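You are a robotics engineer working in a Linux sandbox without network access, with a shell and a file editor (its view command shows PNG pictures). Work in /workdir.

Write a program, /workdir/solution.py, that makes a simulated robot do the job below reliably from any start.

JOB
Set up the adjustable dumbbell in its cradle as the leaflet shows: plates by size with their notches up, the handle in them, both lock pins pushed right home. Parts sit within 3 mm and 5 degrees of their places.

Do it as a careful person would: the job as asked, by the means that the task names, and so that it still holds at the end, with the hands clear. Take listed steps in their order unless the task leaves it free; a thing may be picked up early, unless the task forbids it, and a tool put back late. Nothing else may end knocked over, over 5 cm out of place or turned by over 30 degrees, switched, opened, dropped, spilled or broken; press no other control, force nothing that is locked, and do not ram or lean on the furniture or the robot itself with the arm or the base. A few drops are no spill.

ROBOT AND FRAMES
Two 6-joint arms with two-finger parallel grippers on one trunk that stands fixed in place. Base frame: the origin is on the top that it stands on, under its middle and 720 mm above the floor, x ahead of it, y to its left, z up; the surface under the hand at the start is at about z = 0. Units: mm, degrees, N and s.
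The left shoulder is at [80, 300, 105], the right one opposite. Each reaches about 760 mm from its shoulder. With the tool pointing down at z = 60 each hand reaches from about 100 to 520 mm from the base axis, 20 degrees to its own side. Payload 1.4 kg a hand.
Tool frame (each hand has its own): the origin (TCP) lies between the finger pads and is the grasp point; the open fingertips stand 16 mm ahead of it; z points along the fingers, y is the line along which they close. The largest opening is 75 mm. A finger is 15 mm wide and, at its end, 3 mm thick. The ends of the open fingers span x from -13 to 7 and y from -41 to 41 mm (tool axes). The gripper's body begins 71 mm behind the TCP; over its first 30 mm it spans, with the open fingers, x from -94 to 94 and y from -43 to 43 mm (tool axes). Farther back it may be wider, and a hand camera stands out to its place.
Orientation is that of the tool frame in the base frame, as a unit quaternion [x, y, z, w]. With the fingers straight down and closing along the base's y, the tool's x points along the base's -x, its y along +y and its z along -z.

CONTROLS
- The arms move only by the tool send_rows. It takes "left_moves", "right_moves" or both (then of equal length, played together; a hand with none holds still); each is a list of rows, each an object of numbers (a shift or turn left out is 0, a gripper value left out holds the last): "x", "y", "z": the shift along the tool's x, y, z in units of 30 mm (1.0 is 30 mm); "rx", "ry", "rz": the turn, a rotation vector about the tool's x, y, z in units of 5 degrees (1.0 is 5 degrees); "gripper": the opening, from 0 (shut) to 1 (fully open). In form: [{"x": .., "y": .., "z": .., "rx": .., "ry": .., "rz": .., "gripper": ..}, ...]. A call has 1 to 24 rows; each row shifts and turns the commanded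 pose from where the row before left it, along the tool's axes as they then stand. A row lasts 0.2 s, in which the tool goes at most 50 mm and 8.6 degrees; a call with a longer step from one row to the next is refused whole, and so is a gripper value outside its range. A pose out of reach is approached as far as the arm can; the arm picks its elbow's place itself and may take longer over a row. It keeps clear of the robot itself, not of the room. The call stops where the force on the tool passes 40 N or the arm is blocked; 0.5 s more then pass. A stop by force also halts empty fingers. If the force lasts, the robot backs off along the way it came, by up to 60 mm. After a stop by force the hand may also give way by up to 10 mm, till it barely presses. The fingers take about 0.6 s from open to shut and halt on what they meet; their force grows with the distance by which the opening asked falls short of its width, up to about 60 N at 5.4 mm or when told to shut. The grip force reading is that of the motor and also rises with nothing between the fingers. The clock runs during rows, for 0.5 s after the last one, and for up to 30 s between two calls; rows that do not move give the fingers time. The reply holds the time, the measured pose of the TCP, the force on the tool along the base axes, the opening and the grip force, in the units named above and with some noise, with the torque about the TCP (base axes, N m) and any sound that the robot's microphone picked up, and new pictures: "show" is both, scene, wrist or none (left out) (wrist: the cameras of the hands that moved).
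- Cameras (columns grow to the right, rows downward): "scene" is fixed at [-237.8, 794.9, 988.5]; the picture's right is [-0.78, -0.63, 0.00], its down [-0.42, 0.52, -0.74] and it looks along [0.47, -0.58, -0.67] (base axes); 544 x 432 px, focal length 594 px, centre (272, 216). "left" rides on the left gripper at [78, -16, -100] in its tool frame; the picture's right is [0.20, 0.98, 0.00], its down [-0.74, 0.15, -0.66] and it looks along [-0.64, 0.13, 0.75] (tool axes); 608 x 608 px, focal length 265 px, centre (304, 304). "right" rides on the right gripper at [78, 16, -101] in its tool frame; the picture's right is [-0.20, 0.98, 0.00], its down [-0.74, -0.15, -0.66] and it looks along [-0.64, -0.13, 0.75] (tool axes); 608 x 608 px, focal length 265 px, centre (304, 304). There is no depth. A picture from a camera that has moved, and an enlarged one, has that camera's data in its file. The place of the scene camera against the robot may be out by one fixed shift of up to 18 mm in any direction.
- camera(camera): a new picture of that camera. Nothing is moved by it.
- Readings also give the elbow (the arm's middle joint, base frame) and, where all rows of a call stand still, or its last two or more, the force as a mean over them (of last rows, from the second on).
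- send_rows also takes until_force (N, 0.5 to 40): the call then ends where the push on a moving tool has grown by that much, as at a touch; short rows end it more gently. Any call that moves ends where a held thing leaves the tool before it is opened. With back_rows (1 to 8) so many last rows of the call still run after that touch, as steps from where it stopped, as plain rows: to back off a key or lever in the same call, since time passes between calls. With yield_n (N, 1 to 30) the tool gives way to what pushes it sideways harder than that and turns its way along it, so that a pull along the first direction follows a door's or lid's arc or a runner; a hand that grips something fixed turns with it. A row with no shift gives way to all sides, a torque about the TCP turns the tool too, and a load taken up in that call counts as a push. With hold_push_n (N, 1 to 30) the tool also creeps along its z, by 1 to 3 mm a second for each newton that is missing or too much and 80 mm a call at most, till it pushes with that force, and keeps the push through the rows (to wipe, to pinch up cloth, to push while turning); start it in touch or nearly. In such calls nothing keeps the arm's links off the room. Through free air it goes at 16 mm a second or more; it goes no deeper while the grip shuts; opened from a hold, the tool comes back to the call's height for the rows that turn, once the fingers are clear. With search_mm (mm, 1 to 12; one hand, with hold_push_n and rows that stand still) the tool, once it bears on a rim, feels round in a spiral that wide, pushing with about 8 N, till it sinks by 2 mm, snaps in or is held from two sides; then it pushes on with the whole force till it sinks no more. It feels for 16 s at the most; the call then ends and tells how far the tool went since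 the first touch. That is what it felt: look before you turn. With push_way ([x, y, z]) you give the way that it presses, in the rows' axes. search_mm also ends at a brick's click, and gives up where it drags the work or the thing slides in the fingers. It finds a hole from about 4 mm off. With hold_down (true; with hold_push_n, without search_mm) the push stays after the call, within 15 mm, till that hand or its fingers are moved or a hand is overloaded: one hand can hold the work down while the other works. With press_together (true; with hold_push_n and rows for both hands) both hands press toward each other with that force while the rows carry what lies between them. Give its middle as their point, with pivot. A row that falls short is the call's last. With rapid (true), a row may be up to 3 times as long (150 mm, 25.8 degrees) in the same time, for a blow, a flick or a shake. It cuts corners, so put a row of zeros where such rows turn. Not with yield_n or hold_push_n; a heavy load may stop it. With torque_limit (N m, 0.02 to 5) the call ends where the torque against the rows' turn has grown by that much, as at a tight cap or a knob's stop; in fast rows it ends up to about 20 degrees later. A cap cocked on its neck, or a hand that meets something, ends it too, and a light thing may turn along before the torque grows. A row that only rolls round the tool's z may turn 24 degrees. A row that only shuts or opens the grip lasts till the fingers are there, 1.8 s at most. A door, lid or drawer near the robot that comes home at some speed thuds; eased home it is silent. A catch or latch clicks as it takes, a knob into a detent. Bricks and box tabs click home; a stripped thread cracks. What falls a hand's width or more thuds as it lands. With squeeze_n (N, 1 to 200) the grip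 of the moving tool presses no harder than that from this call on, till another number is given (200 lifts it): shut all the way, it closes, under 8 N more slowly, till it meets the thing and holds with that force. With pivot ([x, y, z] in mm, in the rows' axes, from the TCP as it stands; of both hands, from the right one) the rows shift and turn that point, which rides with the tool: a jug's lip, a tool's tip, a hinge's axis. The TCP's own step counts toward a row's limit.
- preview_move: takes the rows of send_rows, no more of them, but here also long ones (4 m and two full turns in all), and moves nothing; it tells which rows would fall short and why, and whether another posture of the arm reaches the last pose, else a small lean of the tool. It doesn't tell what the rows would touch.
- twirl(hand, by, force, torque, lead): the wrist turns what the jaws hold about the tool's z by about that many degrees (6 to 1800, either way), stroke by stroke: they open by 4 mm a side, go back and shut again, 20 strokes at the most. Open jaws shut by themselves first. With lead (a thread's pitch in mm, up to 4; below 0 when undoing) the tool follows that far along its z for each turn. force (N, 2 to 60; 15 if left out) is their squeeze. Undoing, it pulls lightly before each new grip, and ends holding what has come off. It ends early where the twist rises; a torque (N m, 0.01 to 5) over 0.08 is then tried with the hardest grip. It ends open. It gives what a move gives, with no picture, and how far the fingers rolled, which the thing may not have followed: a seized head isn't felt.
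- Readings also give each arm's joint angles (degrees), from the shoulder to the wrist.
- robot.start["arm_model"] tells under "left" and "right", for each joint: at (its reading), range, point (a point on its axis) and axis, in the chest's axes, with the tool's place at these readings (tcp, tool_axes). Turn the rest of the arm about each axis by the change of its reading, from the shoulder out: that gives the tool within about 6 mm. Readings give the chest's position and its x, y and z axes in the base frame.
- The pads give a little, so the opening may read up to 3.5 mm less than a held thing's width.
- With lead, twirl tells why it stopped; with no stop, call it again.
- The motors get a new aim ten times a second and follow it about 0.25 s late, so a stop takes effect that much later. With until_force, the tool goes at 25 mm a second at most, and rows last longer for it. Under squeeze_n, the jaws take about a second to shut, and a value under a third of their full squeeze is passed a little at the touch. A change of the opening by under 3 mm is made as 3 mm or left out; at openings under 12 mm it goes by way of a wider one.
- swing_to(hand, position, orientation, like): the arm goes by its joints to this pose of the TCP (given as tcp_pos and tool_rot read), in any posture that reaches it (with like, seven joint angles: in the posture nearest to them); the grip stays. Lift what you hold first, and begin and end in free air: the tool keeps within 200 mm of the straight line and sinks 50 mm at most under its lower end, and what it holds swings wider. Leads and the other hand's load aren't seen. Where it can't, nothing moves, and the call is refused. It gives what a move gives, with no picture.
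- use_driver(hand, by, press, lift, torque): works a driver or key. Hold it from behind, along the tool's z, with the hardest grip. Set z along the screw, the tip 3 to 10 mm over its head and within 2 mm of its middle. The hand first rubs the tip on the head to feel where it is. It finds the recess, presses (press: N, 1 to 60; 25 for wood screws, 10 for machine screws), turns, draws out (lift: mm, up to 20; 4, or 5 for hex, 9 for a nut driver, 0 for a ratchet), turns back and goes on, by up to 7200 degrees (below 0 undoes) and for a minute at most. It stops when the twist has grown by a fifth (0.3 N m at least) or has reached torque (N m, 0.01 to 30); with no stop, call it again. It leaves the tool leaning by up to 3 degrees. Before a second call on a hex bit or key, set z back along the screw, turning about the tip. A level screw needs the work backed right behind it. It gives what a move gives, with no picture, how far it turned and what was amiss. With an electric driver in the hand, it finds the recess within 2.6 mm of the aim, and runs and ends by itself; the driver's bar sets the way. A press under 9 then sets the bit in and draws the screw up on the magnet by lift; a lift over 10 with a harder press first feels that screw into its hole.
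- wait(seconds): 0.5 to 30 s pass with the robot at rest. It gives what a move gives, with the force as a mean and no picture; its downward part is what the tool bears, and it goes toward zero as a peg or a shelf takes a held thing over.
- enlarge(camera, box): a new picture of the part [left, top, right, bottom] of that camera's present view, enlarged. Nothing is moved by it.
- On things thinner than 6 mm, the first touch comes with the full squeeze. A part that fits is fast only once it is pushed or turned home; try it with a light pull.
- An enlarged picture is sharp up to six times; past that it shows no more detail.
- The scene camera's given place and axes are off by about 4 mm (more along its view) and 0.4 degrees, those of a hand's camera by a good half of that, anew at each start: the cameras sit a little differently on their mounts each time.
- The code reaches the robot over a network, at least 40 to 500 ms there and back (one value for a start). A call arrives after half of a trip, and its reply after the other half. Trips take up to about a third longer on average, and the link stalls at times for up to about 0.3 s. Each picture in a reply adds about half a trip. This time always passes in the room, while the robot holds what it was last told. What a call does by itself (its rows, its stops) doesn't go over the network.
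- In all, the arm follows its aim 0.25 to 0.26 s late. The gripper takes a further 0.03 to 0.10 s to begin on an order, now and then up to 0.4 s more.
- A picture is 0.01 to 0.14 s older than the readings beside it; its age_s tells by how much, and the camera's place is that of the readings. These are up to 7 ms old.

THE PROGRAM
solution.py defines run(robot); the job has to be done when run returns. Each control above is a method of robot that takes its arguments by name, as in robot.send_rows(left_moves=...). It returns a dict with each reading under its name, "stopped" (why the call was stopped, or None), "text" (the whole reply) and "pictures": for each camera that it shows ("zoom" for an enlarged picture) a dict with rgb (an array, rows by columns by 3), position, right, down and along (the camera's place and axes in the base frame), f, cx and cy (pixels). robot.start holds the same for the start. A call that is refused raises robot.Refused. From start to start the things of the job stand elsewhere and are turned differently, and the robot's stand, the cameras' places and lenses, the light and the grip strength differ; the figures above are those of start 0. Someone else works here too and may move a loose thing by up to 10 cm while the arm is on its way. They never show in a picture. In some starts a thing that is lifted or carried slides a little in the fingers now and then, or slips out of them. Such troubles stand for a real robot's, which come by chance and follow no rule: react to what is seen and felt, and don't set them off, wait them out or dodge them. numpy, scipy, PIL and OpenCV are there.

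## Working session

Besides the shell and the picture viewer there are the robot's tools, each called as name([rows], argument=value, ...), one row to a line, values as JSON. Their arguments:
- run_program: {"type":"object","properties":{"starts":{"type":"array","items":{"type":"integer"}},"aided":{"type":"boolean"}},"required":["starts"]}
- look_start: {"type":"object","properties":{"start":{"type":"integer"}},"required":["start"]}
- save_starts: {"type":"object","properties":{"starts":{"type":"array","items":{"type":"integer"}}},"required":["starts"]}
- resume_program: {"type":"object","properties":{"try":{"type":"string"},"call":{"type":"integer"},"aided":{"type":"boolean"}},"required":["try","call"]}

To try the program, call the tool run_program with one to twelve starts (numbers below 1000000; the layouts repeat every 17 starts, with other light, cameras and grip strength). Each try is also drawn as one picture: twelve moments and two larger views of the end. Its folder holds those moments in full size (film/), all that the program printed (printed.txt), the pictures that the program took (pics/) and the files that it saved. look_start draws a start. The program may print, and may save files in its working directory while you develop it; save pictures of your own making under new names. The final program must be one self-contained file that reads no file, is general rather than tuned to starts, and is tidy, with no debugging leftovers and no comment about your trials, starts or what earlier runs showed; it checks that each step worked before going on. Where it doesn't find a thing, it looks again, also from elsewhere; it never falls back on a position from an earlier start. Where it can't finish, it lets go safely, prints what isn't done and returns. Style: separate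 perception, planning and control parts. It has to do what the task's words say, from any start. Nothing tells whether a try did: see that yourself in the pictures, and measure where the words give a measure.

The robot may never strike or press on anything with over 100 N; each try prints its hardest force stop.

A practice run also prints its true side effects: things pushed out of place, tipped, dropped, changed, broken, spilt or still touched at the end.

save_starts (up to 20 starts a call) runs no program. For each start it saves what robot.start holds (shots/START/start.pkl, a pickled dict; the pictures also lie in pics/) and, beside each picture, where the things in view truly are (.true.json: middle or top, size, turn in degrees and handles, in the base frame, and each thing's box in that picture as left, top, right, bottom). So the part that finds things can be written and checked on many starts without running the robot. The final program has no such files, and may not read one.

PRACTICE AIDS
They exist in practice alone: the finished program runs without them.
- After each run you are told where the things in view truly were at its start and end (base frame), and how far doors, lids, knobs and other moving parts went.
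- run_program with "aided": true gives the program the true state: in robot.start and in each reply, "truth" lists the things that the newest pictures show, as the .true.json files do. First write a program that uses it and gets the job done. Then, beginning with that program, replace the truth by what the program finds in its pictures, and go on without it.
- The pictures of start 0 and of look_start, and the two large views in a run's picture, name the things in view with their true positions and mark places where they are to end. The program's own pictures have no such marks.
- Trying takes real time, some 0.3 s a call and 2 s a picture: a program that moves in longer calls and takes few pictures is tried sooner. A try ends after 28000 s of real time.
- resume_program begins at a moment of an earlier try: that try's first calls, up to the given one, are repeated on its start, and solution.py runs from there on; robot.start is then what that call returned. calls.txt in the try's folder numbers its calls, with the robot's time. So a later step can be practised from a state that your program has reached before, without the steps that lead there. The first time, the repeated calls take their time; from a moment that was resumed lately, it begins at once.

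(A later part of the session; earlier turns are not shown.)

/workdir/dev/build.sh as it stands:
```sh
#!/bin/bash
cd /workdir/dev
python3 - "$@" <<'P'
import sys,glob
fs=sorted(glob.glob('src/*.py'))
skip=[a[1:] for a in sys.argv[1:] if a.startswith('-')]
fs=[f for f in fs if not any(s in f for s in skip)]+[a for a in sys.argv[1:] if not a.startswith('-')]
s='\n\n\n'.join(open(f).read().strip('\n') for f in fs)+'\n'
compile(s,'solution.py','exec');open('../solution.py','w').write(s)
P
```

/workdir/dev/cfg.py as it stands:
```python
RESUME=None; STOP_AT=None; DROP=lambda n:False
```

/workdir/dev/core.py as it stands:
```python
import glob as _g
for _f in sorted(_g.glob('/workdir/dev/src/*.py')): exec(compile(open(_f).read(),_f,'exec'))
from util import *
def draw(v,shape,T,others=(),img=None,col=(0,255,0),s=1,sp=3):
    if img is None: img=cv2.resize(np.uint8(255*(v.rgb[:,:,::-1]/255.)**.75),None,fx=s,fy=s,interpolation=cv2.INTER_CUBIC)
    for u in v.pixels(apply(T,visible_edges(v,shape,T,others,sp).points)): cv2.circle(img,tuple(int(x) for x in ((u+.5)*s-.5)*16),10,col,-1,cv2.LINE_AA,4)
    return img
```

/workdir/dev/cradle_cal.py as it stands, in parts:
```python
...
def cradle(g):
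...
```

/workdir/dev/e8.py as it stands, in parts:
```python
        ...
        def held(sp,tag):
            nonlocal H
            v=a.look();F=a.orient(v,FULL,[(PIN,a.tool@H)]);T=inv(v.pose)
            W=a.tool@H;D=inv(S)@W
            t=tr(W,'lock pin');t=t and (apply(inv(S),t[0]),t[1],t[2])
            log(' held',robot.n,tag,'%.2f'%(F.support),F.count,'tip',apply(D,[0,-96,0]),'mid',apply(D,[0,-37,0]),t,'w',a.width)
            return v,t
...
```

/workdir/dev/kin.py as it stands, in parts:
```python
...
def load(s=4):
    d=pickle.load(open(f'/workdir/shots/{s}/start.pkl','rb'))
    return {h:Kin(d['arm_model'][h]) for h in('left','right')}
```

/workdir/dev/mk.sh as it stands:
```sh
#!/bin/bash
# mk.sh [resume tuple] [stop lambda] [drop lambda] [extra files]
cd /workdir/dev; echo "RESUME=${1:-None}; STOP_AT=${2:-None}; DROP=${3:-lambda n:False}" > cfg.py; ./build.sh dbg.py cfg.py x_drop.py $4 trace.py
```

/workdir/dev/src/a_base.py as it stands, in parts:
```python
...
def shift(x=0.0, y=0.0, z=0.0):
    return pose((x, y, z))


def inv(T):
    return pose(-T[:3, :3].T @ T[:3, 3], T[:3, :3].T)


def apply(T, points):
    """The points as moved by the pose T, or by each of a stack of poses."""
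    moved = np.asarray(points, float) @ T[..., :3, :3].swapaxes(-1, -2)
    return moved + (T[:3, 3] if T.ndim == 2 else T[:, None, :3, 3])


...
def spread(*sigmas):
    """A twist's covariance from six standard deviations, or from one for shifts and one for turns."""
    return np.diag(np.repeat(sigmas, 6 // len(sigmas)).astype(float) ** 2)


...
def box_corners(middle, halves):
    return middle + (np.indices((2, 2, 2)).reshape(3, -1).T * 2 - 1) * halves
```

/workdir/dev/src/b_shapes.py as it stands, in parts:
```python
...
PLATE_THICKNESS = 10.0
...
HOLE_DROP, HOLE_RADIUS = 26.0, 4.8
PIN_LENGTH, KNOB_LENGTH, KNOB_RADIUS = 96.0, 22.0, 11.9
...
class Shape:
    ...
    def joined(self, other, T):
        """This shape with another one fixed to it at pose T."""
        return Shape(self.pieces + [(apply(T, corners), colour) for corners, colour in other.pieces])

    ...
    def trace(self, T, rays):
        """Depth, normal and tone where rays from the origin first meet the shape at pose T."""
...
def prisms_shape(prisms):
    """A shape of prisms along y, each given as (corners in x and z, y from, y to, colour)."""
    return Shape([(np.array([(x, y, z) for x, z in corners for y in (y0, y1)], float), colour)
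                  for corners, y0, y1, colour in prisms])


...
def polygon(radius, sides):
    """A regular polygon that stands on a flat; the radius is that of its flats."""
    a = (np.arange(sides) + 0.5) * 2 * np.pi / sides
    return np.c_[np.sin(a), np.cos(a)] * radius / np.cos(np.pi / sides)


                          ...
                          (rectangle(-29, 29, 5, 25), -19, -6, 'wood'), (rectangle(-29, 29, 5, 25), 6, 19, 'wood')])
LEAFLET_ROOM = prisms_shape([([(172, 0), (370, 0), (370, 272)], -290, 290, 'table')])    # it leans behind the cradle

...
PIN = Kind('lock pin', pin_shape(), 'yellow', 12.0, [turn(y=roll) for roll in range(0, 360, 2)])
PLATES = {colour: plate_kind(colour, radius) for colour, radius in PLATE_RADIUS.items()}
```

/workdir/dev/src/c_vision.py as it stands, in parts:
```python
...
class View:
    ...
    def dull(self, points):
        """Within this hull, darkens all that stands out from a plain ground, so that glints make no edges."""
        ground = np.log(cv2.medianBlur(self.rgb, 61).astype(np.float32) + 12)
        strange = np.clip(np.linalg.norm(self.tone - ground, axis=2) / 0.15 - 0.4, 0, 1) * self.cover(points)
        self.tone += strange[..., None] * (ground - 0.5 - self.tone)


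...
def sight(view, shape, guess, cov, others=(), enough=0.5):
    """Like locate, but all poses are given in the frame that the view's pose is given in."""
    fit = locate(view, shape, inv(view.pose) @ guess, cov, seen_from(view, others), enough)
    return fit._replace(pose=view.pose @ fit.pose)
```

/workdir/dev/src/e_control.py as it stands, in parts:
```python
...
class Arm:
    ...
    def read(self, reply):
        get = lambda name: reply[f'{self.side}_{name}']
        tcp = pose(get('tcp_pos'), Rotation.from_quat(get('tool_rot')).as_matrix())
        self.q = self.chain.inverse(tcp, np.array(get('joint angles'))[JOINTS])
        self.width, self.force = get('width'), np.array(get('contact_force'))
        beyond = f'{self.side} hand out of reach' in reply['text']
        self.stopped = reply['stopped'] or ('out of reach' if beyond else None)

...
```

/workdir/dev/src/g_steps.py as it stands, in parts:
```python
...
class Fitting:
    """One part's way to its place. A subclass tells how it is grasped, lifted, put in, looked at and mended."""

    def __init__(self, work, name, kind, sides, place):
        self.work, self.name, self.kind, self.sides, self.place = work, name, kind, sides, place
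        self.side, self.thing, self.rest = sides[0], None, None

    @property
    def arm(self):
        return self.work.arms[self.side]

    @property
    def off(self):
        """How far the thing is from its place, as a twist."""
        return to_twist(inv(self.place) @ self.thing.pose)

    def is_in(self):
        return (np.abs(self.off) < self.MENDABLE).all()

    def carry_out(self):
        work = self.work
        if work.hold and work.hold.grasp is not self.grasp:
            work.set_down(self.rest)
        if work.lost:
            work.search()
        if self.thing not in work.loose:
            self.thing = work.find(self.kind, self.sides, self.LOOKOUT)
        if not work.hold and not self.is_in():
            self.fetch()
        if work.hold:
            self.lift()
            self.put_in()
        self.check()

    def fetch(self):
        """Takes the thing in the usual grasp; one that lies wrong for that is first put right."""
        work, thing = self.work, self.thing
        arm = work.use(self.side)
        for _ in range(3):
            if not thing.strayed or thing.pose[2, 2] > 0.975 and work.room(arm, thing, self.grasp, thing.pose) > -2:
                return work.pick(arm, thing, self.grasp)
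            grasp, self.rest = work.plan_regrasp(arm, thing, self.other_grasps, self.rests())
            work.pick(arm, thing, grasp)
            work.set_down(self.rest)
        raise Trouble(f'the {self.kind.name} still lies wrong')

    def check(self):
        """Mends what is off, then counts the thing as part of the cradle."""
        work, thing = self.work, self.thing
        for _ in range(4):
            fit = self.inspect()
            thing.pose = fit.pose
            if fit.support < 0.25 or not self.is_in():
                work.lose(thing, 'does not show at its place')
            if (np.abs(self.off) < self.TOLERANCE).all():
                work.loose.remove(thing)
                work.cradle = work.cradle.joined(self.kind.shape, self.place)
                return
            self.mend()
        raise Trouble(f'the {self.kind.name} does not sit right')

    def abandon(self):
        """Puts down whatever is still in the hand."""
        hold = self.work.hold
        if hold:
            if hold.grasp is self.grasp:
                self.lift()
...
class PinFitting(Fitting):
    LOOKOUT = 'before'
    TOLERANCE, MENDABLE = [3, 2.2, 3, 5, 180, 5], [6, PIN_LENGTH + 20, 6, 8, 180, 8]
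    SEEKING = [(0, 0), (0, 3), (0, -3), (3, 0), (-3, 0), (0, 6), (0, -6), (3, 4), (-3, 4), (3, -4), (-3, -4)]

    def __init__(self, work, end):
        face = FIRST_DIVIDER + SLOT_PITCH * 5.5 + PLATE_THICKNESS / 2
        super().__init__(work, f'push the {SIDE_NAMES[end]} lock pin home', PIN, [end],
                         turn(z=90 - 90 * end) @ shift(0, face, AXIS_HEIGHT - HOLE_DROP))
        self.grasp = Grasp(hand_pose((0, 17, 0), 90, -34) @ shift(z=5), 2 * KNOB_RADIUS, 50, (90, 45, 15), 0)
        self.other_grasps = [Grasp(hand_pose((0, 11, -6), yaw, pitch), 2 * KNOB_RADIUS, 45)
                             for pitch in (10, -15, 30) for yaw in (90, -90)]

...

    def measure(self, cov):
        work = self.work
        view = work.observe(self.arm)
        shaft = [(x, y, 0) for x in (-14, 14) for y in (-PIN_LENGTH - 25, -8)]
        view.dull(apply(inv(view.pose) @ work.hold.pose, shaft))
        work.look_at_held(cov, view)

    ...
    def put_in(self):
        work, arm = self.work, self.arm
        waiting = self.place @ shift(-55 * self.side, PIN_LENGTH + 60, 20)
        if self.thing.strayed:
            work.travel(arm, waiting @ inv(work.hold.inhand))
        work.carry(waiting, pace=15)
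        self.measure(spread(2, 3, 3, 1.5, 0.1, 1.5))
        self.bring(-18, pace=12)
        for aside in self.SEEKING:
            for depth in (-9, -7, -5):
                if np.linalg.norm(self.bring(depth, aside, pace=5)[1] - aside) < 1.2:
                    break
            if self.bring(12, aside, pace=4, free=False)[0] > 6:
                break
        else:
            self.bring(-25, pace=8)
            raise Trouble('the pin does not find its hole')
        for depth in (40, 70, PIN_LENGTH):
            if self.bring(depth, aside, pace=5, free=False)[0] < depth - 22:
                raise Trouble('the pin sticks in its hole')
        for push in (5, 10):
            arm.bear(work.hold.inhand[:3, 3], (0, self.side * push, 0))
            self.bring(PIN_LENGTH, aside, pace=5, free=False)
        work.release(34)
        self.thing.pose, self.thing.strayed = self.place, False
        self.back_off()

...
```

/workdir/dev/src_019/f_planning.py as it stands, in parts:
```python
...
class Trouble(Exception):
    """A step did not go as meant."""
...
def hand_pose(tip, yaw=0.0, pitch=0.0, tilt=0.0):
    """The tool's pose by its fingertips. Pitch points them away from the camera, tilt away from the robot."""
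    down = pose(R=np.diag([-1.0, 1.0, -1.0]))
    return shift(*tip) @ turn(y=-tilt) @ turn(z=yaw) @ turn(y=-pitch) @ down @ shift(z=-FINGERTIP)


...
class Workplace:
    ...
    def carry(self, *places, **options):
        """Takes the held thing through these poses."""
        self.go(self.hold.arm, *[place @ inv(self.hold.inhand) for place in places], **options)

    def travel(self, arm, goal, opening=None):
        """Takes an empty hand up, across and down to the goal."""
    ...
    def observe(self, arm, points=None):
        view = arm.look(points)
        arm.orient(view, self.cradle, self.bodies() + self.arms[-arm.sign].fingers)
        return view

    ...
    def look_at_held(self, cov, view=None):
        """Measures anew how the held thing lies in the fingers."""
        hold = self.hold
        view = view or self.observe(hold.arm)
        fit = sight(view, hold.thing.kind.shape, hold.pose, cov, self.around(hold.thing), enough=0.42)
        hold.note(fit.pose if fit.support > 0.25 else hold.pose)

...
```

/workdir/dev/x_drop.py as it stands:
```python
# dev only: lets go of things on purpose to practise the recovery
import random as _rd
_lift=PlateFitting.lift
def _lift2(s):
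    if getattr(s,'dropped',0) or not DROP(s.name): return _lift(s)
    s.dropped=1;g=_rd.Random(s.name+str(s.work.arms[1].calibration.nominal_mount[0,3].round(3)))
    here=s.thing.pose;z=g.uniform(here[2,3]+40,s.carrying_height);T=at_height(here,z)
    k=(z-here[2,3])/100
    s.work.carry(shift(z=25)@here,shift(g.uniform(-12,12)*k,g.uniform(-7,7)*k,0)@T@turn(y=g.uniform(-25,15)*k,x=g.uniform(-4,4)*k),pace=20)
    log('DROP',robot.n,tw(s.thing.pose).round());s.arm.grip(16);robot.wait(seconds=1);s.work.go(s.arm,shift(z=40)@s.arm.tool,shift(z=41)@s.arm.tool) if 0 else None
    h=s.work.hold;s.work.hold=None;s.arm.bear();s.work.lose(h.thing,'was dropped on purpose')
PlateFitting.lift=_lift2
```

View /tmp/a.png

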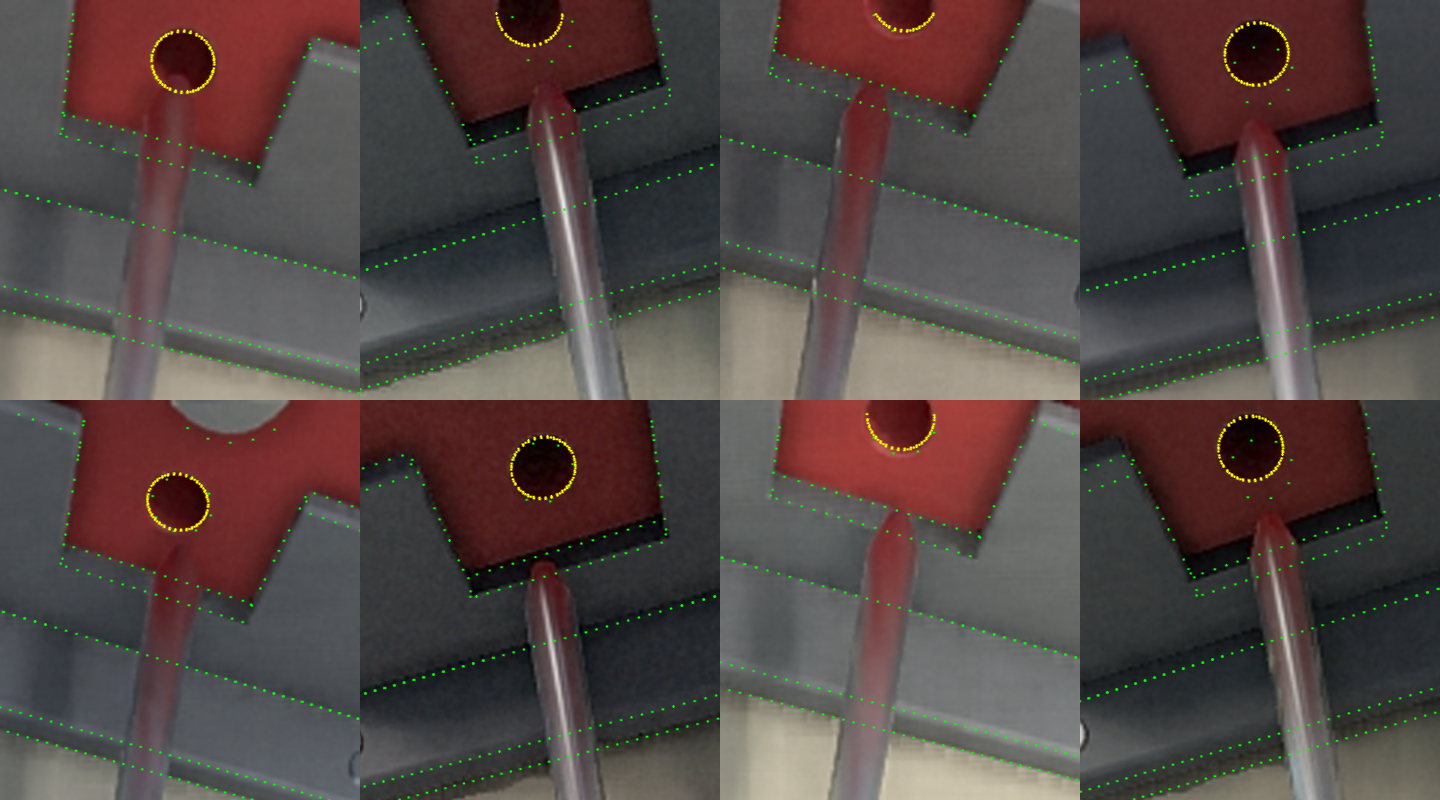

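```bash
cd /workdir/dev
python3 - <<'P'
def sub(f,a,b,n=1):
    s=open(f).read();assert s.count(a)>=1,(f,a);open(f,'w').write(s.replace(a,b,n))
sub('src/b_shapes.py',"LEAFLET_ROOM =","HOLE = prisms_shape([(polygon(HOLE_RADIUS, 32), -0.1, 0.1, 'black')])\nLEAFLET_ROOM =")
f='src/g_steps.py'
sub(f,"    SEEKING = [(0, 0), (0, 3), (0, -3), (3, 0), (-3, 0), (0, 6), (0, -6), (3, 4), (-3, 4), (3, -4), (-3, -4)]\n","")
sub(f,"hand_pose((0, 17, 0), 90, -34)","hand_pose((0, 15.5, 0), 90, -34)")
s=open(f).read();a=s.index("    def measure(self, cov):");b=s.index("        for depth in (40, 70, PIN_LENGTH):")
s=s[:a]+'''    @property
    def tip(self):
        """Where the pin's tip is from the mouth of its hole."""
        return apply(inv(self.place) @ self.thing.pose, [0, -PIN_LENGTH, 0])

    def measure(self):
        """Takes the pin over the bare bench, where its outline shows well, and measures how it is held."""
        work = self.work
        work.carry(self.place @ shift(-55 * self.side, PIN_LENGTH + 60, 20), pace=15)
        view = work.observe(self.arm)
        view.dull(apply(inv(view.pose) @ self.thing.pose, box_corners((0, -65, 0), (14, 57, 0))))
        work.look_at_held(spread(2, 3, 3, 1.5, 0.1, 1.5), view)

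    def sight_hole(self, view):
        """Where the hole shows in the plate's face, from where it should be; None if it doesn't show."""
        plate = (PLATES['red'].blocks, self.place @ shift(0, -PLATE_THICKNESS / 2, HOLE_DROP))
        fit = sight(view, HOLE, self.place, spread(2, 0.05, 2, 0.05, 0.05, 0.05), [plate, (PIN.shape, self.thing.pose)])
        return (inv(self.place) @ fit.pose)[:3, 3] if fit.support > 0.45 and fit.count > 30 else None

    def bring(self, depth, aim, **options):
        """Takes the tip to a point on the plate's face and this much deeper, and looks."""
        self.work.carry(self.place @ shift(aim[0], PIN_LENGTH - depth, aim[2]), **options)
        return self.work.observe(self.arm)

    def enter(self):
        """Feels for the hole with the tip; returns the aim at which it went in."""
        hole, correction = np.zeros(3), np.zeros(3)
        for _ in range(5):
            self.measure()
            self.bring(-15, (0, 0, 22), pace=12)
            for depth in (-10, -8, -6.5, -5):
                seen = self.sight_hole(self.bring(depth, hole + correction, pace=5))
                hole = hole if seen is None else seen
                if depth > -10 and np.linalg.norm((self.tip - hole - correction)[::2]) < 1.2:
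                    break
            view = self.bring(12, hole + correction, pace=4, free=False)
            if self.tip[1] < -7:
                return hole + correction
            # The tip now lies on the face, so the line of sight through it tells where it truly is.
            eye, seen = (inv(self.place) @ view.pose)[:3, 3], self.sight_hole(view)
            touched = eye + (self.tip - eye) * eye[1] / (eye[1] - self.tip[1])
            hole, correction = hole if seen is None else seen, np.clip(self.tip - touched, -6, 6)
            self.bring(-20, hole + correction, pace=8)
        raise Trouble('the pin does not find its hole')

    def put_in(self):
        work, arm = self.work, self.arm
        work.cradle = work.cradle.joined(HOLE, self.place)
        if self.thing.strayed:
            work.travel(arm, self.place @ shift(0, PIN_LENGTH + 60, 20) @ inv(work.hold.inhand))
        aim = self.enter()
'''+s[b:]
s=s.replace('''            if self.bring(depth, aside, pace=5, free=False)[0] < depth - 22:
''','''            self.bring(depth, aim, pace=5, free=False)
            if self.tip[1] > 22 - depth:
''').replace("self.bring(PIN_LENGTH, aside, pace=5, free=False)","self.bring(PIN_LENGTH, aim, pace=5, free=False)")
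open(f,'w').write(s)
P
./mk.sh "('020_start108',458)"
```

```text
(no output)
```

resume_program(try="020_start108", call=458, aided=true)

```text
start 108: the program ran to its end; ended at 865 s after 45 calls; force stops 0; side effects: none; picture: runs/021_start108/film.png
truly, at the start (base frame, mm): large weight plate middle [455.0, 312.0, 57.0], turned -90.0 degrees; large weight plate middle [455.0, 198.0, 57.0], turned -90.0 degrees; medium weight plate middle [455.0, 350.0, 51.0], turned -90.0 degrees; medium weight plate middle [455.0, 236.0, 51.0], turned -90.0 degrees; small weight plate middle [455.0, 160.0, 45.0], turned -90.0 degrees; small weight plate middle [455.0, 274.0, 45.0], turned -90.0 degrees; lock pin middle [230.0, 268.0, 12.0], turned -1.0 degrees; large weight plate middle [455.0, -390.0, 57.0], turned -90.0 degrees; large weight plate middle [455.0, -276.0, 57.0], turned -90.0 degrees; medium weight plate middle [455.0, -238.0, 51.0], turned -90.0 degrees; medium weight plate middle [455.0, -352.0, 51.0], turned -90.0 degrees; small weight plate middle [455.0, -200.0, 45.0], turned -90.0 degrees; small weight plate middle [455.0, -314.0, 45.0], turned -90.0 degrees; lock pin middle [230.0, -308.0, 12.0], turned -179.0 degrees; dumbbell handle middle [224.0, -39.0, 40.0], turned 78.0 degrees; white rope cord middle [417.0, 565.0, 3.0]
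truly, at the end (base frame, mm): large weight plate middle [350.0, 64.0, 62.0], turned -90.0 degrees; large weight plate middle [350.0, 77.0, 62.0], turned -90.0 degrees; medium weight plate middle [350.0, 91.0, 62.0], turned -90.0 degrees; medium weight plate middle [349.0, 105.0, 62.0], turned -90.0 degrees; small weight plate middle [349.0, 132.0, 62.0], turned -90.0 degrees; small weight plate middle [349.0, 119.0, 62.0], turned -90.0 degrees; lock pin middle [349.0, 101.0, 35.0], turned -179.0 degrees; large weight plate middle [350.0, -104.0, 62.0], turned -90.0 degrees; large weight plate middle [349.0, -117.0, 62.0], turned -90.0 degrees; medium weight plate middle [349.0, -145.0, 62.0], turned -90.0 degrees; medium weight plate middle [350.0, -131.0, 62.0], turned -90.0 degrees; small weight plate middle [350.0, -172.0, 62.0], turned -90.0 degrees; small weight plate middle [350.0, -159.0, 62.0], turned -90.0 degrees; lock pin middle [350.0, -141.0, 35.0], turned -1.0 degrees; dumbbell handle middle [350.0, -20.0, 62.0], turned 90.0 degrees; dumbbell leaflet middle [630.0, -24.0, 133.0], turned -89.0 degrees
The dumbbell is set up.
```

```bash
cd /workdir/runs; sed -n "/grip 472/,\$p" 021_start108/log.txt | cut -c1-150; cd ../dev; ./mk.sh None "lambda k:'handle' in k" "lambda n:'slot 6' in n or 'slot 3' in n or 'slot 2' in n"
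```

```text
  grip 472 0 22.4 
  go 473 r [-123. -345.   68.] err [ 5.  -2.7 -1.8 -1.3 -0.6  0.1] F [ 0.   0.  -0.9] w 22.4 
  go 474 r [ -58. -336.   63.] err [-1.   2.8 -1.3  0.6  0.3 -0. ] F [-1.1  1.8  0.2] w 22.4 
  sight 475 yellow 0.82 119 [ -57.4 -311.3   56.6    0.6   -1.   179. ] true-est [-0.2 -2.7 -3. ] y27.0 t91
  go 476 r [  -0. -289.   64.] err [-1.2  3.3 -1.7  1.2  0.2  0.2] F [-2.   0.3 -0.9] w 22.4 
  orient 477 r 0.53 313 
  go 478 r [  -0. -284.   42.] err [-1.5  2.3 -0.7  0.4  0.4  0.3] F [ 0.2 -1.7  0.7] w 22.4 
  orient 479 r 0.62 308 
  sight 479 black 0.85 85 [  -0.2 -157.8   36.3   -0.     0.  -180. ] true-est [-0.8 60.8 25.7] y-90.0 t0
  go 480 r [  -1. -282.   43.] err [-0.2 -0.9 -0.2 -0.2  0.1 -0.3] F [ 0.6 -0.4 -0.9] w 22.4 
  orient 481 r 0.61 309 
  sight 481 black 0.80 85 [  -0.3 -157.8   36.3    0.    -0.   180. ] true-est [-0.7 60.8 25.7] y-90.0 t0
  go 482 r [  -1. -262.   43.] err [ 0.8  1.5 -0.2  0.1  0.2  0.4] F [ 1.1 -1.2 -1.6] w 22.4 
  orient 483 r 0.47 349 
  go 484 r [  -1. -234.   43.] err [ 0.5  2.6 -0.5  0.3  0.1  0.3] F [ 1.6 -0.7 -0.9] w 22.4 
  orient 485 r 0.42 434 
  go 486 r [  -1. -204.   43.] err [-0.   3.1  0.   0.4  0.1  0.5] F [ 0.6 -1.2 -1.9] w 22.4 
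  orient 487 r 0.41 518 
  go 488 r [  -1. -178.   43.] err [-0.1  0.5 -0.4  0.   0.5  0. ] F [ 1.3 -3.8  0. ] w 22.4 
  orient 489 r 0.36 544 
  go 490 r [  -1. -178.   43.] err [-0.8  1.1  0.3  0.2  0.8 -0.1] F [ 1.  -5.9 -1.2] w 22.4 
  orient 491 r 0.36 544 
  go 492 r [  -1. -178.   43.] err [-1.2  1.   0.7  0.2  0.8 -0.3] F [  1.  -11.8  -0.2] w 22.4 
  orient 493 r 0.38 544 
  grip 495 34 33.5 
  go 496 r [  -1. -201.   68.] err [1.2 3.2 1.8 0.8 0.3 0.7] F [ 0.   0.7 -0.4] w 33.5 
  orient 497 r 0.33 525 
  sight 497 yellow 0.42 30 [  -0.1 -157.5   36.     0.     0.   180. ] true-est [ 0.1 -0.5 -1. ] y-1.0 t90
== clear call 497 t None real 742
  go 498 r [   1. -194.  159.] err [ 3.8  0.1  2.1 -0.2 -0.5 -0.1] F [-0.3  0.1 -1.1] w 33.5 
  go 500 r [ -29. -181.  236.] err [-3.7  6.  12.5  1.1  0.   1.6] F [ 0.3 -0.1  1. ] w 75.0 
  orient 501 r 0.59 658 
cal [  4.2  -0.5   0.8   1.6  -0.7  -0.4   2.4   2.6   4.6  -0.2  -0.1  -0.1 -38.6 -11.6   2.5  -0.2   0.3  -5.1]
cal [-0.8 -0.1  0.  -1.2  1.3  2.5  2.4  1.5  0.5  0.1 -0.1 -0.1 18.7 -1.5  0.1 -0.   0.1 -4. ]
END calls 501 t None real 752
```

run_program(starts=[113,114], aided=true)

```text
start 113: the program ran to its end; ended at 119 s after 53 calls; force stops 0; side effects: none; picture: runs/022_start113/film.png
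truly, at the start (base frame, mm): large weight plate middle [455.0, 212.0, 57.0], turned -90.0 degrees; large weight plate middle [455.0, 98.0, 57.0], turned -90.0 degrees; medium weight plate middle [455.0, 250.0, 51.0], turned -90.0 degrees; medium weight plate middle [455.0, 136.0, 51.0], turned -90.0 degrees; small weight plate middle [455.0, 60.0, 45.0], turned -90.0 degrees; small weight plate middle [455.0, 174.0, 45.0], turned -90.0 degrees; lock pin middle [230.0, 168.0, 12.0], turned -1.0 degrees; large weight plate middle [455.0, -490.0, 57.0], turned -90.0 degrees; large weight plate middle [455.0, -376.0, 57.0], turned -90.0 degrees; medium weight plate middle [455.0, -338.0, 51.0], turned -90.0 degrees; medium weight plate middle [455.0, -452.0, 51.0], turned -90.0 degrees; small weight plate middle [455.0, -300.0, 45.0], turned -90.0 degrees; small weight plate middle [455.0, -414.0, 45.0], turned -90.0 degrees; lock pin middle [230.0, -408.0, 12.0], turned -179.0 degrees; dumbbell handle middle [140.0, -50.0, 40.0], turned 96.0 degrees; white rope cord middle [417.0, 465.0, 3.0]
truly, at the end (base frame, mm): large weight plate middle [455.0, 212.0, 57.0], turned -90.0 degrees; large weight plate middle [476.0, 103.0, 57.0], turned -90.0 degrees; medium weight plate middle [455.0, 250.0, 51.0], turned -90.0 degrees; medium weight plate middle [455.0, 136.0, 51.0], turned -90.0 degrees; small weight plate middle [467.0, 51.0, 27.0], turned 112.0 degrees; small weight plate middle [455.0, 174.0, 45.0], turned -90.0 degrees; lock pin middle [230.0, 168.0, 12.0], turned -1.0 degrees; large weight plate middle [455.0, -490.0, 57.0], turned -90.0 degrees; large weight plate middle [455.0, -376.0, 57.0], turned -90.0 degrees; medium weight plate middle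 [455.0, -338.0, 51.0], turned -90.0 degrees; medium weight plate middle [455.0, -452.0, 51.0], turned -90.0 degrees; small weight plate middle [455.0, -300.0, 45.0], turned -90.0 degrees; small weight plate middle [455.0, -414.0, 45.0], turned -90.0 degrees; lock pin middle [230.0, -408.0, 12.0], turned -179.0 degrees; dumbbell handle middle [140.0, -50.0, 40.0], turned 96.0 degrees; dumbbell leaflet middle [626.0, -136.0, 133.0], turned -88.0 degrees
Trouble: the red plate was dropped on purpose.
Trouble: the grip missed the red plate.
Trouble: there is no way to take the red plate and put it down.
Trouble: there is no way to take the red plate and put it down.
Trouble: there is no way to take the red plate and put it down.
Trouble: there is no way to take the red plate and put it down.
Trouble: there is no way to take the red plate and put it down.
Trouble: there is no way to take the red plate and put it down.
Not done: seat a red plate in slot 6 of the left end; seat a red plate in slot 5 of the left end; seat a red plate in slot 6 of the right end; seat a red plate in slot 5 of the right end; seat a blue plate in slot 4 of the left end; seat a blue plate in slot 3 of the left end; seat a blue plate in slot 4 of the right end; seat a blue plate in slot 3 of the right end; seat a black plate in slot 2 of the left end; seat a black plate in slot 1 of the left end; seat a black plate in slot 2 of the right end; seat a black plate in slot 1 of the right end; lay the handle in the plates; push the left lock pin home; push the right lock pin home.

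start 114: the program ran to its end; ended at 81 s after 41 calls; force stops 0; side effects: none; picture: runs/022_start114/film.png
truly, at the start (base frame, mm): large weight plate middle [455.0, 312.0, 57.0], turned -90.0 degrees; large weight plate middle [455.0, 198.0, 57.0], turned -90.0 degrees; medium weight plate middle [455.0, 350.0, 51.0], turned -90.0 degrees; medium weight plate middle [455.0, 236.0, 51.0], turned -90.0 degrees; small weight plate middle [455.0, 160.0, 45.0], turned -90.0 degrees; small weight plate middle [455.0, 274.0, 45.0], turned -90.0 degrees; lock pin middle [230.0, 268.0, 12.0], turned -1.0 degrees; large weight plate middle [455.0, -390.0, 57.0], turned -90.0 degrees; large weight plate middle [455.0, -276.0, 57.0], turned -90.0 degrees; medium weight plate middle [455.0, -238.0, 51.0], turned -90.0 degrees; medium weight plate middle [455.0, -352.0, 51.0], turned -90.0 degrees; small weight plate middle [455.0, -200.0, 45.0], turned -90.0 degrees; small weight plate middle [455.0, -314.0, 45.0], turned -90.0 degrees; lock pin middle [230.0, -308.0, 12.0], turned -179.0 degrees; dumbbell handle middle [163.0, -16.0, 40.0], turned -95.0 degrees; steel handle weight middle [230.0, 495.0, 50.0], turned -90.0 degrees
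truly, at the end (base frame, mm): large weight plate middle [455.0, 312.0, 57.0], turned -90.0 degrees; large weight plate middle [455.0, 198.0, 57.0], turned -90.0 degrees; medium weight plate middle [455.0, 350.0, 51.0], turned -90.0 degrees; medium weight plate middle [455.0, 236.0, 51.0], turned -90.0 degrees; small weight plate middle [461.0, 97.0, 5.0], turned -111.0 degrees; small weight plate middle [455.0, 274.0, 45.0], turned -90.0 degrees; lock pin middle [230.0, 268.0, 12.0], turned -1.0 degrees; large weight plate middle [455.0, -390.0, 57.0], turned -90.0 degrees; large weight plate middle [455.0, -276.0, 57.0], turned -90.0 degrees; medium weight plate middle [455.0, -238.0, 51.0], turned -90.0 degrees; medium weight plate middle [455.0, -352.0, 51.0], turned -90.0 degrees; small weight plate middle [455.0, -200.0, 45.0], turned -90.0 degrees; small weight plate middle [455.0, -314.0, 45.0], turned -90.0 degrees; lock pin middle [230.0, -308.0, 12.0], turned -179.0 degrees; dumbbell handle middle [163.0, -16.0, 40.0], turned -95.0 degrees; dumbbell leaflet middle [629.0, -20.0, 133.0], turned -90.0 degrees
Trouble: the red plate was dropped on purpose.
Trouble: there is no way to take the red plate and put it down.
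Trouble: there is no way to take the red plate and put it down.
Trouble: there is no way to take the red plate and put it down.
Trouble: there is no way to take the red plate and put it down.
Trouble: there is no way to take the red plate and put it down.
Trouble: there is no way to take the red plate and put it down.
Trouble: there is no way to take the red plate and put it down.
Not done: seat a red plate in slot 6 of the left end; seat a red plate in slot 5 of the left end; seat a red plate in slot 6 of the right end; seat a red plate in slot 5 of the right end; seat a blue plate in slot 4 of the left end; seat a blue plate in slot 3 of the left end; seat a blue plate in slot 4 of the right end; seat a blue plate in slot 3 of the right end; seat a black plate in slot 2 of the left end; seat a black plate in slot 1 of the left end; seat a black plate in slot 2 of the right end; seat a black plate in slot 1 of the right end; lay the handle in the plates; push the left lock pin home; push the right lock pin home.
```

```bash
cd /workdir/dev; export OMP_NUM_THREADS=1 OPENBLAS_NUM_THREADS=1; for s in 113 114; do sed -n "/DROP/,\$p" ../runs/022_start$s/log.txt | grep -v "^==" | cut -c1-200 | awk '!/TROUBLE.*no way/' | head -45; done; python3 -W ignore - <<'P'
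from show import *
for r in ('022_start113','022_start114'): print([v[0] for v in pickle.load(open(f'../runs/{r}/trace.pkl','rb'))['views']])
P
```

```text
DROP 31 [110. 181.  89.  -2.   1.  -1.]
  grip 32 16 15.7 
TROUBLE 33 the red plate was dropped on purpose
  go 34 l [141. 255. 200.] err [10.7 -3.6 13.1 -1.9 -4.3  0.2] F [-1.   0.1 -1.9] w 75.0 
  orient 35 l 0.65 864 
  go 36 l [ 11. 181. 185.] err [-10.7   9.1  -7.1   2.9   3.2  -0.2] F [ 1.8 -1.8  1.3] w 75.0 
  orient 37 l 0.67 741 
  go 38 l [120. 353. 190.] err [-3.9  1.  -0.8 -0.1  0.7  0.3] F [-2.2  0.2 -2.1] w 75.0 
  sight 39 red 0.50 36 [ 106.   207.1   59.4   -0.7  -30.3 -177. ] true-est [ 1.  -1.1  2.6] y-89.0 t16
  sight 39 red 0.34 46 [ 105.6  207.9   59.7   -0.3  -31.1 -176.5] true-est [ 1.4 -1.9  2.3] y-89.0 t16
  sight 39 red 0.33 99 [ 106.4  207.3   59.6    0.2  -30.8 -176.7] true-est [ 0.6 -1.3  2.4] y-89.0 t16
 stray 39 red plate 3 (array([106.4, 207.3,  59.6, -19.8,  -0.1,   0.7]), 'normal', array([-0.01,  0.94, -0.34]), 'up', array([-0.  ,  0.34,  0.94]), 'true-est [ 0.6 -1.3  2.4] y-89.0 t16')
 plan 2 grasp [-30.   0.  26.   0. 125.   0.] 10.0 tool [ 76. 216.  84. -12. 123. -21.] rest [-10. 265.  40.   0.   0.   0.]
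  go 40 l [ 52. 221. 170.] err [ 0.7  0.9 -0.8  0.2 -0.   0.1] F [-0.3 -0.4  1.2] w 26.9 
  sight 41 red 0.41 74 [111.5 206.3  59.2 -17.2   0.    3.6] true-est [-4.5 -0.3  2.8] y-89.0 t16
  go 42 l [ 57. 216. 101.] err [-0.2 -2.3  3.6  0.  -0.2 -0.3] F [-1.2  0.9  1.6] w 26.9 
  sight 43 red 0.43 85 [110.3 204.9  58.9 -15.7   0.7   2.8] true-est [-3.3  0.1  3.1] y-89.0 t14
  go 44 l [ 72. 212.  90.] err [ 5.4 -5.7 15.7 -2.1 -2.6 -0.3] F [-2.6  1.3  4.3] w 26.9 
  sight 45 red 0.46 104 [111.  201.5  59.4  -8.2   0.8   2.7] true-est [-4.  -1.5  2.6] y-89.0 t7
  go 46 l [ 81. 204.  86.] err [-0.2 -3.2 -5.5  0.4  0.7 -0.2] F [-0.2  0.3  0.5] w 26.9 
  grip 48 0 0.0 
  grip 49 27 26.9 
  go 50 l [ 55. 201.  94.] err [ -3.9   4.5 -14.1   1.9   1.7   0.2] F [ 0.8 -1.1 -0.5] w 26.9 
TROUBLE 50 the grip missed the red plate
  go 51 l [ 51. 206. 174.] err [-2.1  1.7 -1.6  0.5  0.4  0.1] F [-0.4 -0.2 -1.1] w 26.9 
  go 52 l [-29. 181. 236.] err [-1.3  1.1 -0.9  0.3  0.5  0.1] F [ 0.  -0.3  0.5] w 75.0 
  orient 53 l 0.62 679 
cal [ -1.1   0.1   0.5   3.6  -1.5  -0.9  -0.5   0.6  -1.1  -0.1  -0.1  -0.1 -26.2  17.    1.4   0.1   0.1  -0.3]
cal [-0.3  0.4 -1.  -5.   0.2 -0.9  2.1 -0.5 -1.  -0.1  0.  -0.1 35.3 24.4 -0.1  0.1  0.1 -0.1]
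END calls 53 t None real 96
DROP 31 [108. 188. 153.  -2. -24.  -1.]
  grip 32 16 15.6 
TROUBLE 33 the red plate was dropped on purpose
  go 34 l [119. 188. 200.] err [ 2.8 -2.1  2.1 -0.6 -0.8 -0.3] F [-2.8  0.4 -2.3] w 74.9 
  go 36 l [ 11. 188. 185.] err [-1.9 -0.5  0.7 -0.2  0.1  0.1] F [0.8 0.1 1.7] w 74.9 
  orient 37 l 0.65 647 
  go 38 l [120. 360. 190.] err [ 0.5  0.8  0.5  0.2 -0.1  0.2] F [-1.2 -1.  -1.5] w 74.9 
  sight 39 red 0.72 119 [ 112.7  119.1    3.   -28.4 -110.   106.7] true-est [-1.7 -2.1  2. ] y-111.0 t90
  sight 39 red 0.70 91 [ 112.4  118.     3.2  -29.4 -110.2  106.9] true-est [-1.4 -1.   1.8] y-111.0 t90
  sight 39 red 0.76 146 [ 112.1  116.2    1.3  -29.6 -109.9  107.1] true-est [-1.1  0.8  3.7] y-111.0 t90
 stray 39 red plate 3 (array([ 112.1,  116.2,    1.3,  -29.6, -109.9,  107.1]), 'normal', array([-0.02,  0.03, -1.  ]), 'up', array([-0.53, -0.85, -0.02]), 'true-est [-1.1  0.8  3.7] y-111.0 t90')
  go 40 l [-29. 181. 236.] err [-2.1  0.3 -0.8  0.1 -0.4 -0.1] F [ 0.1 -0.2  1.3] w 74.9 
  orient 41 l 0.61 670 
cal [-0.4 -0.2  0.9  0.7 -0.9  1.9  1.8  0.5  0.2  0.   0.1 -0.  -5.   2.1  0.2  0.   0.1  2.3]
cal [ -0.7  -0.3   1.3   1.   -1.7  -1.1  -0.7   1.2   4.7  -0.3  -0.2  -0.1 -11.8  -6.8   1.    0.    0.2   0.7]
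END calls 41 t None real 67
[3, 5, 7, 9, 11, 14, 16, 18, 20, 22, 24, 26, 28, 35, 37, 39, 41, 43, 45, 53]
[3, 5, 7, 9, 11, 14, 16, 18, 20, 22, 24, 26, 28, 35, 37, 39, 41]
```

```bash
cd /workdir/dev; export OMP_NUM_THREADS=1 OPENBLAS_NUM_THREADS=1; python3 -W ignore show.py 022_start113 3 0.75 "(0,0,608,608)" 35 37 39 41 43 45; cp /tmp/a.png /tmp/b.png;  python3 -W ignore show.py 022_start114 3 0.75 "(0,0,608,608)" 35 37 39; python3 -c "
import cv2,numpy as np
cv2.imwrite('/tmp/a.png',np.vstack([cv2.imread('/tmp/b.png'),cv2.imread('/tmp/a.png')]))"
```

```text
(no output)
```

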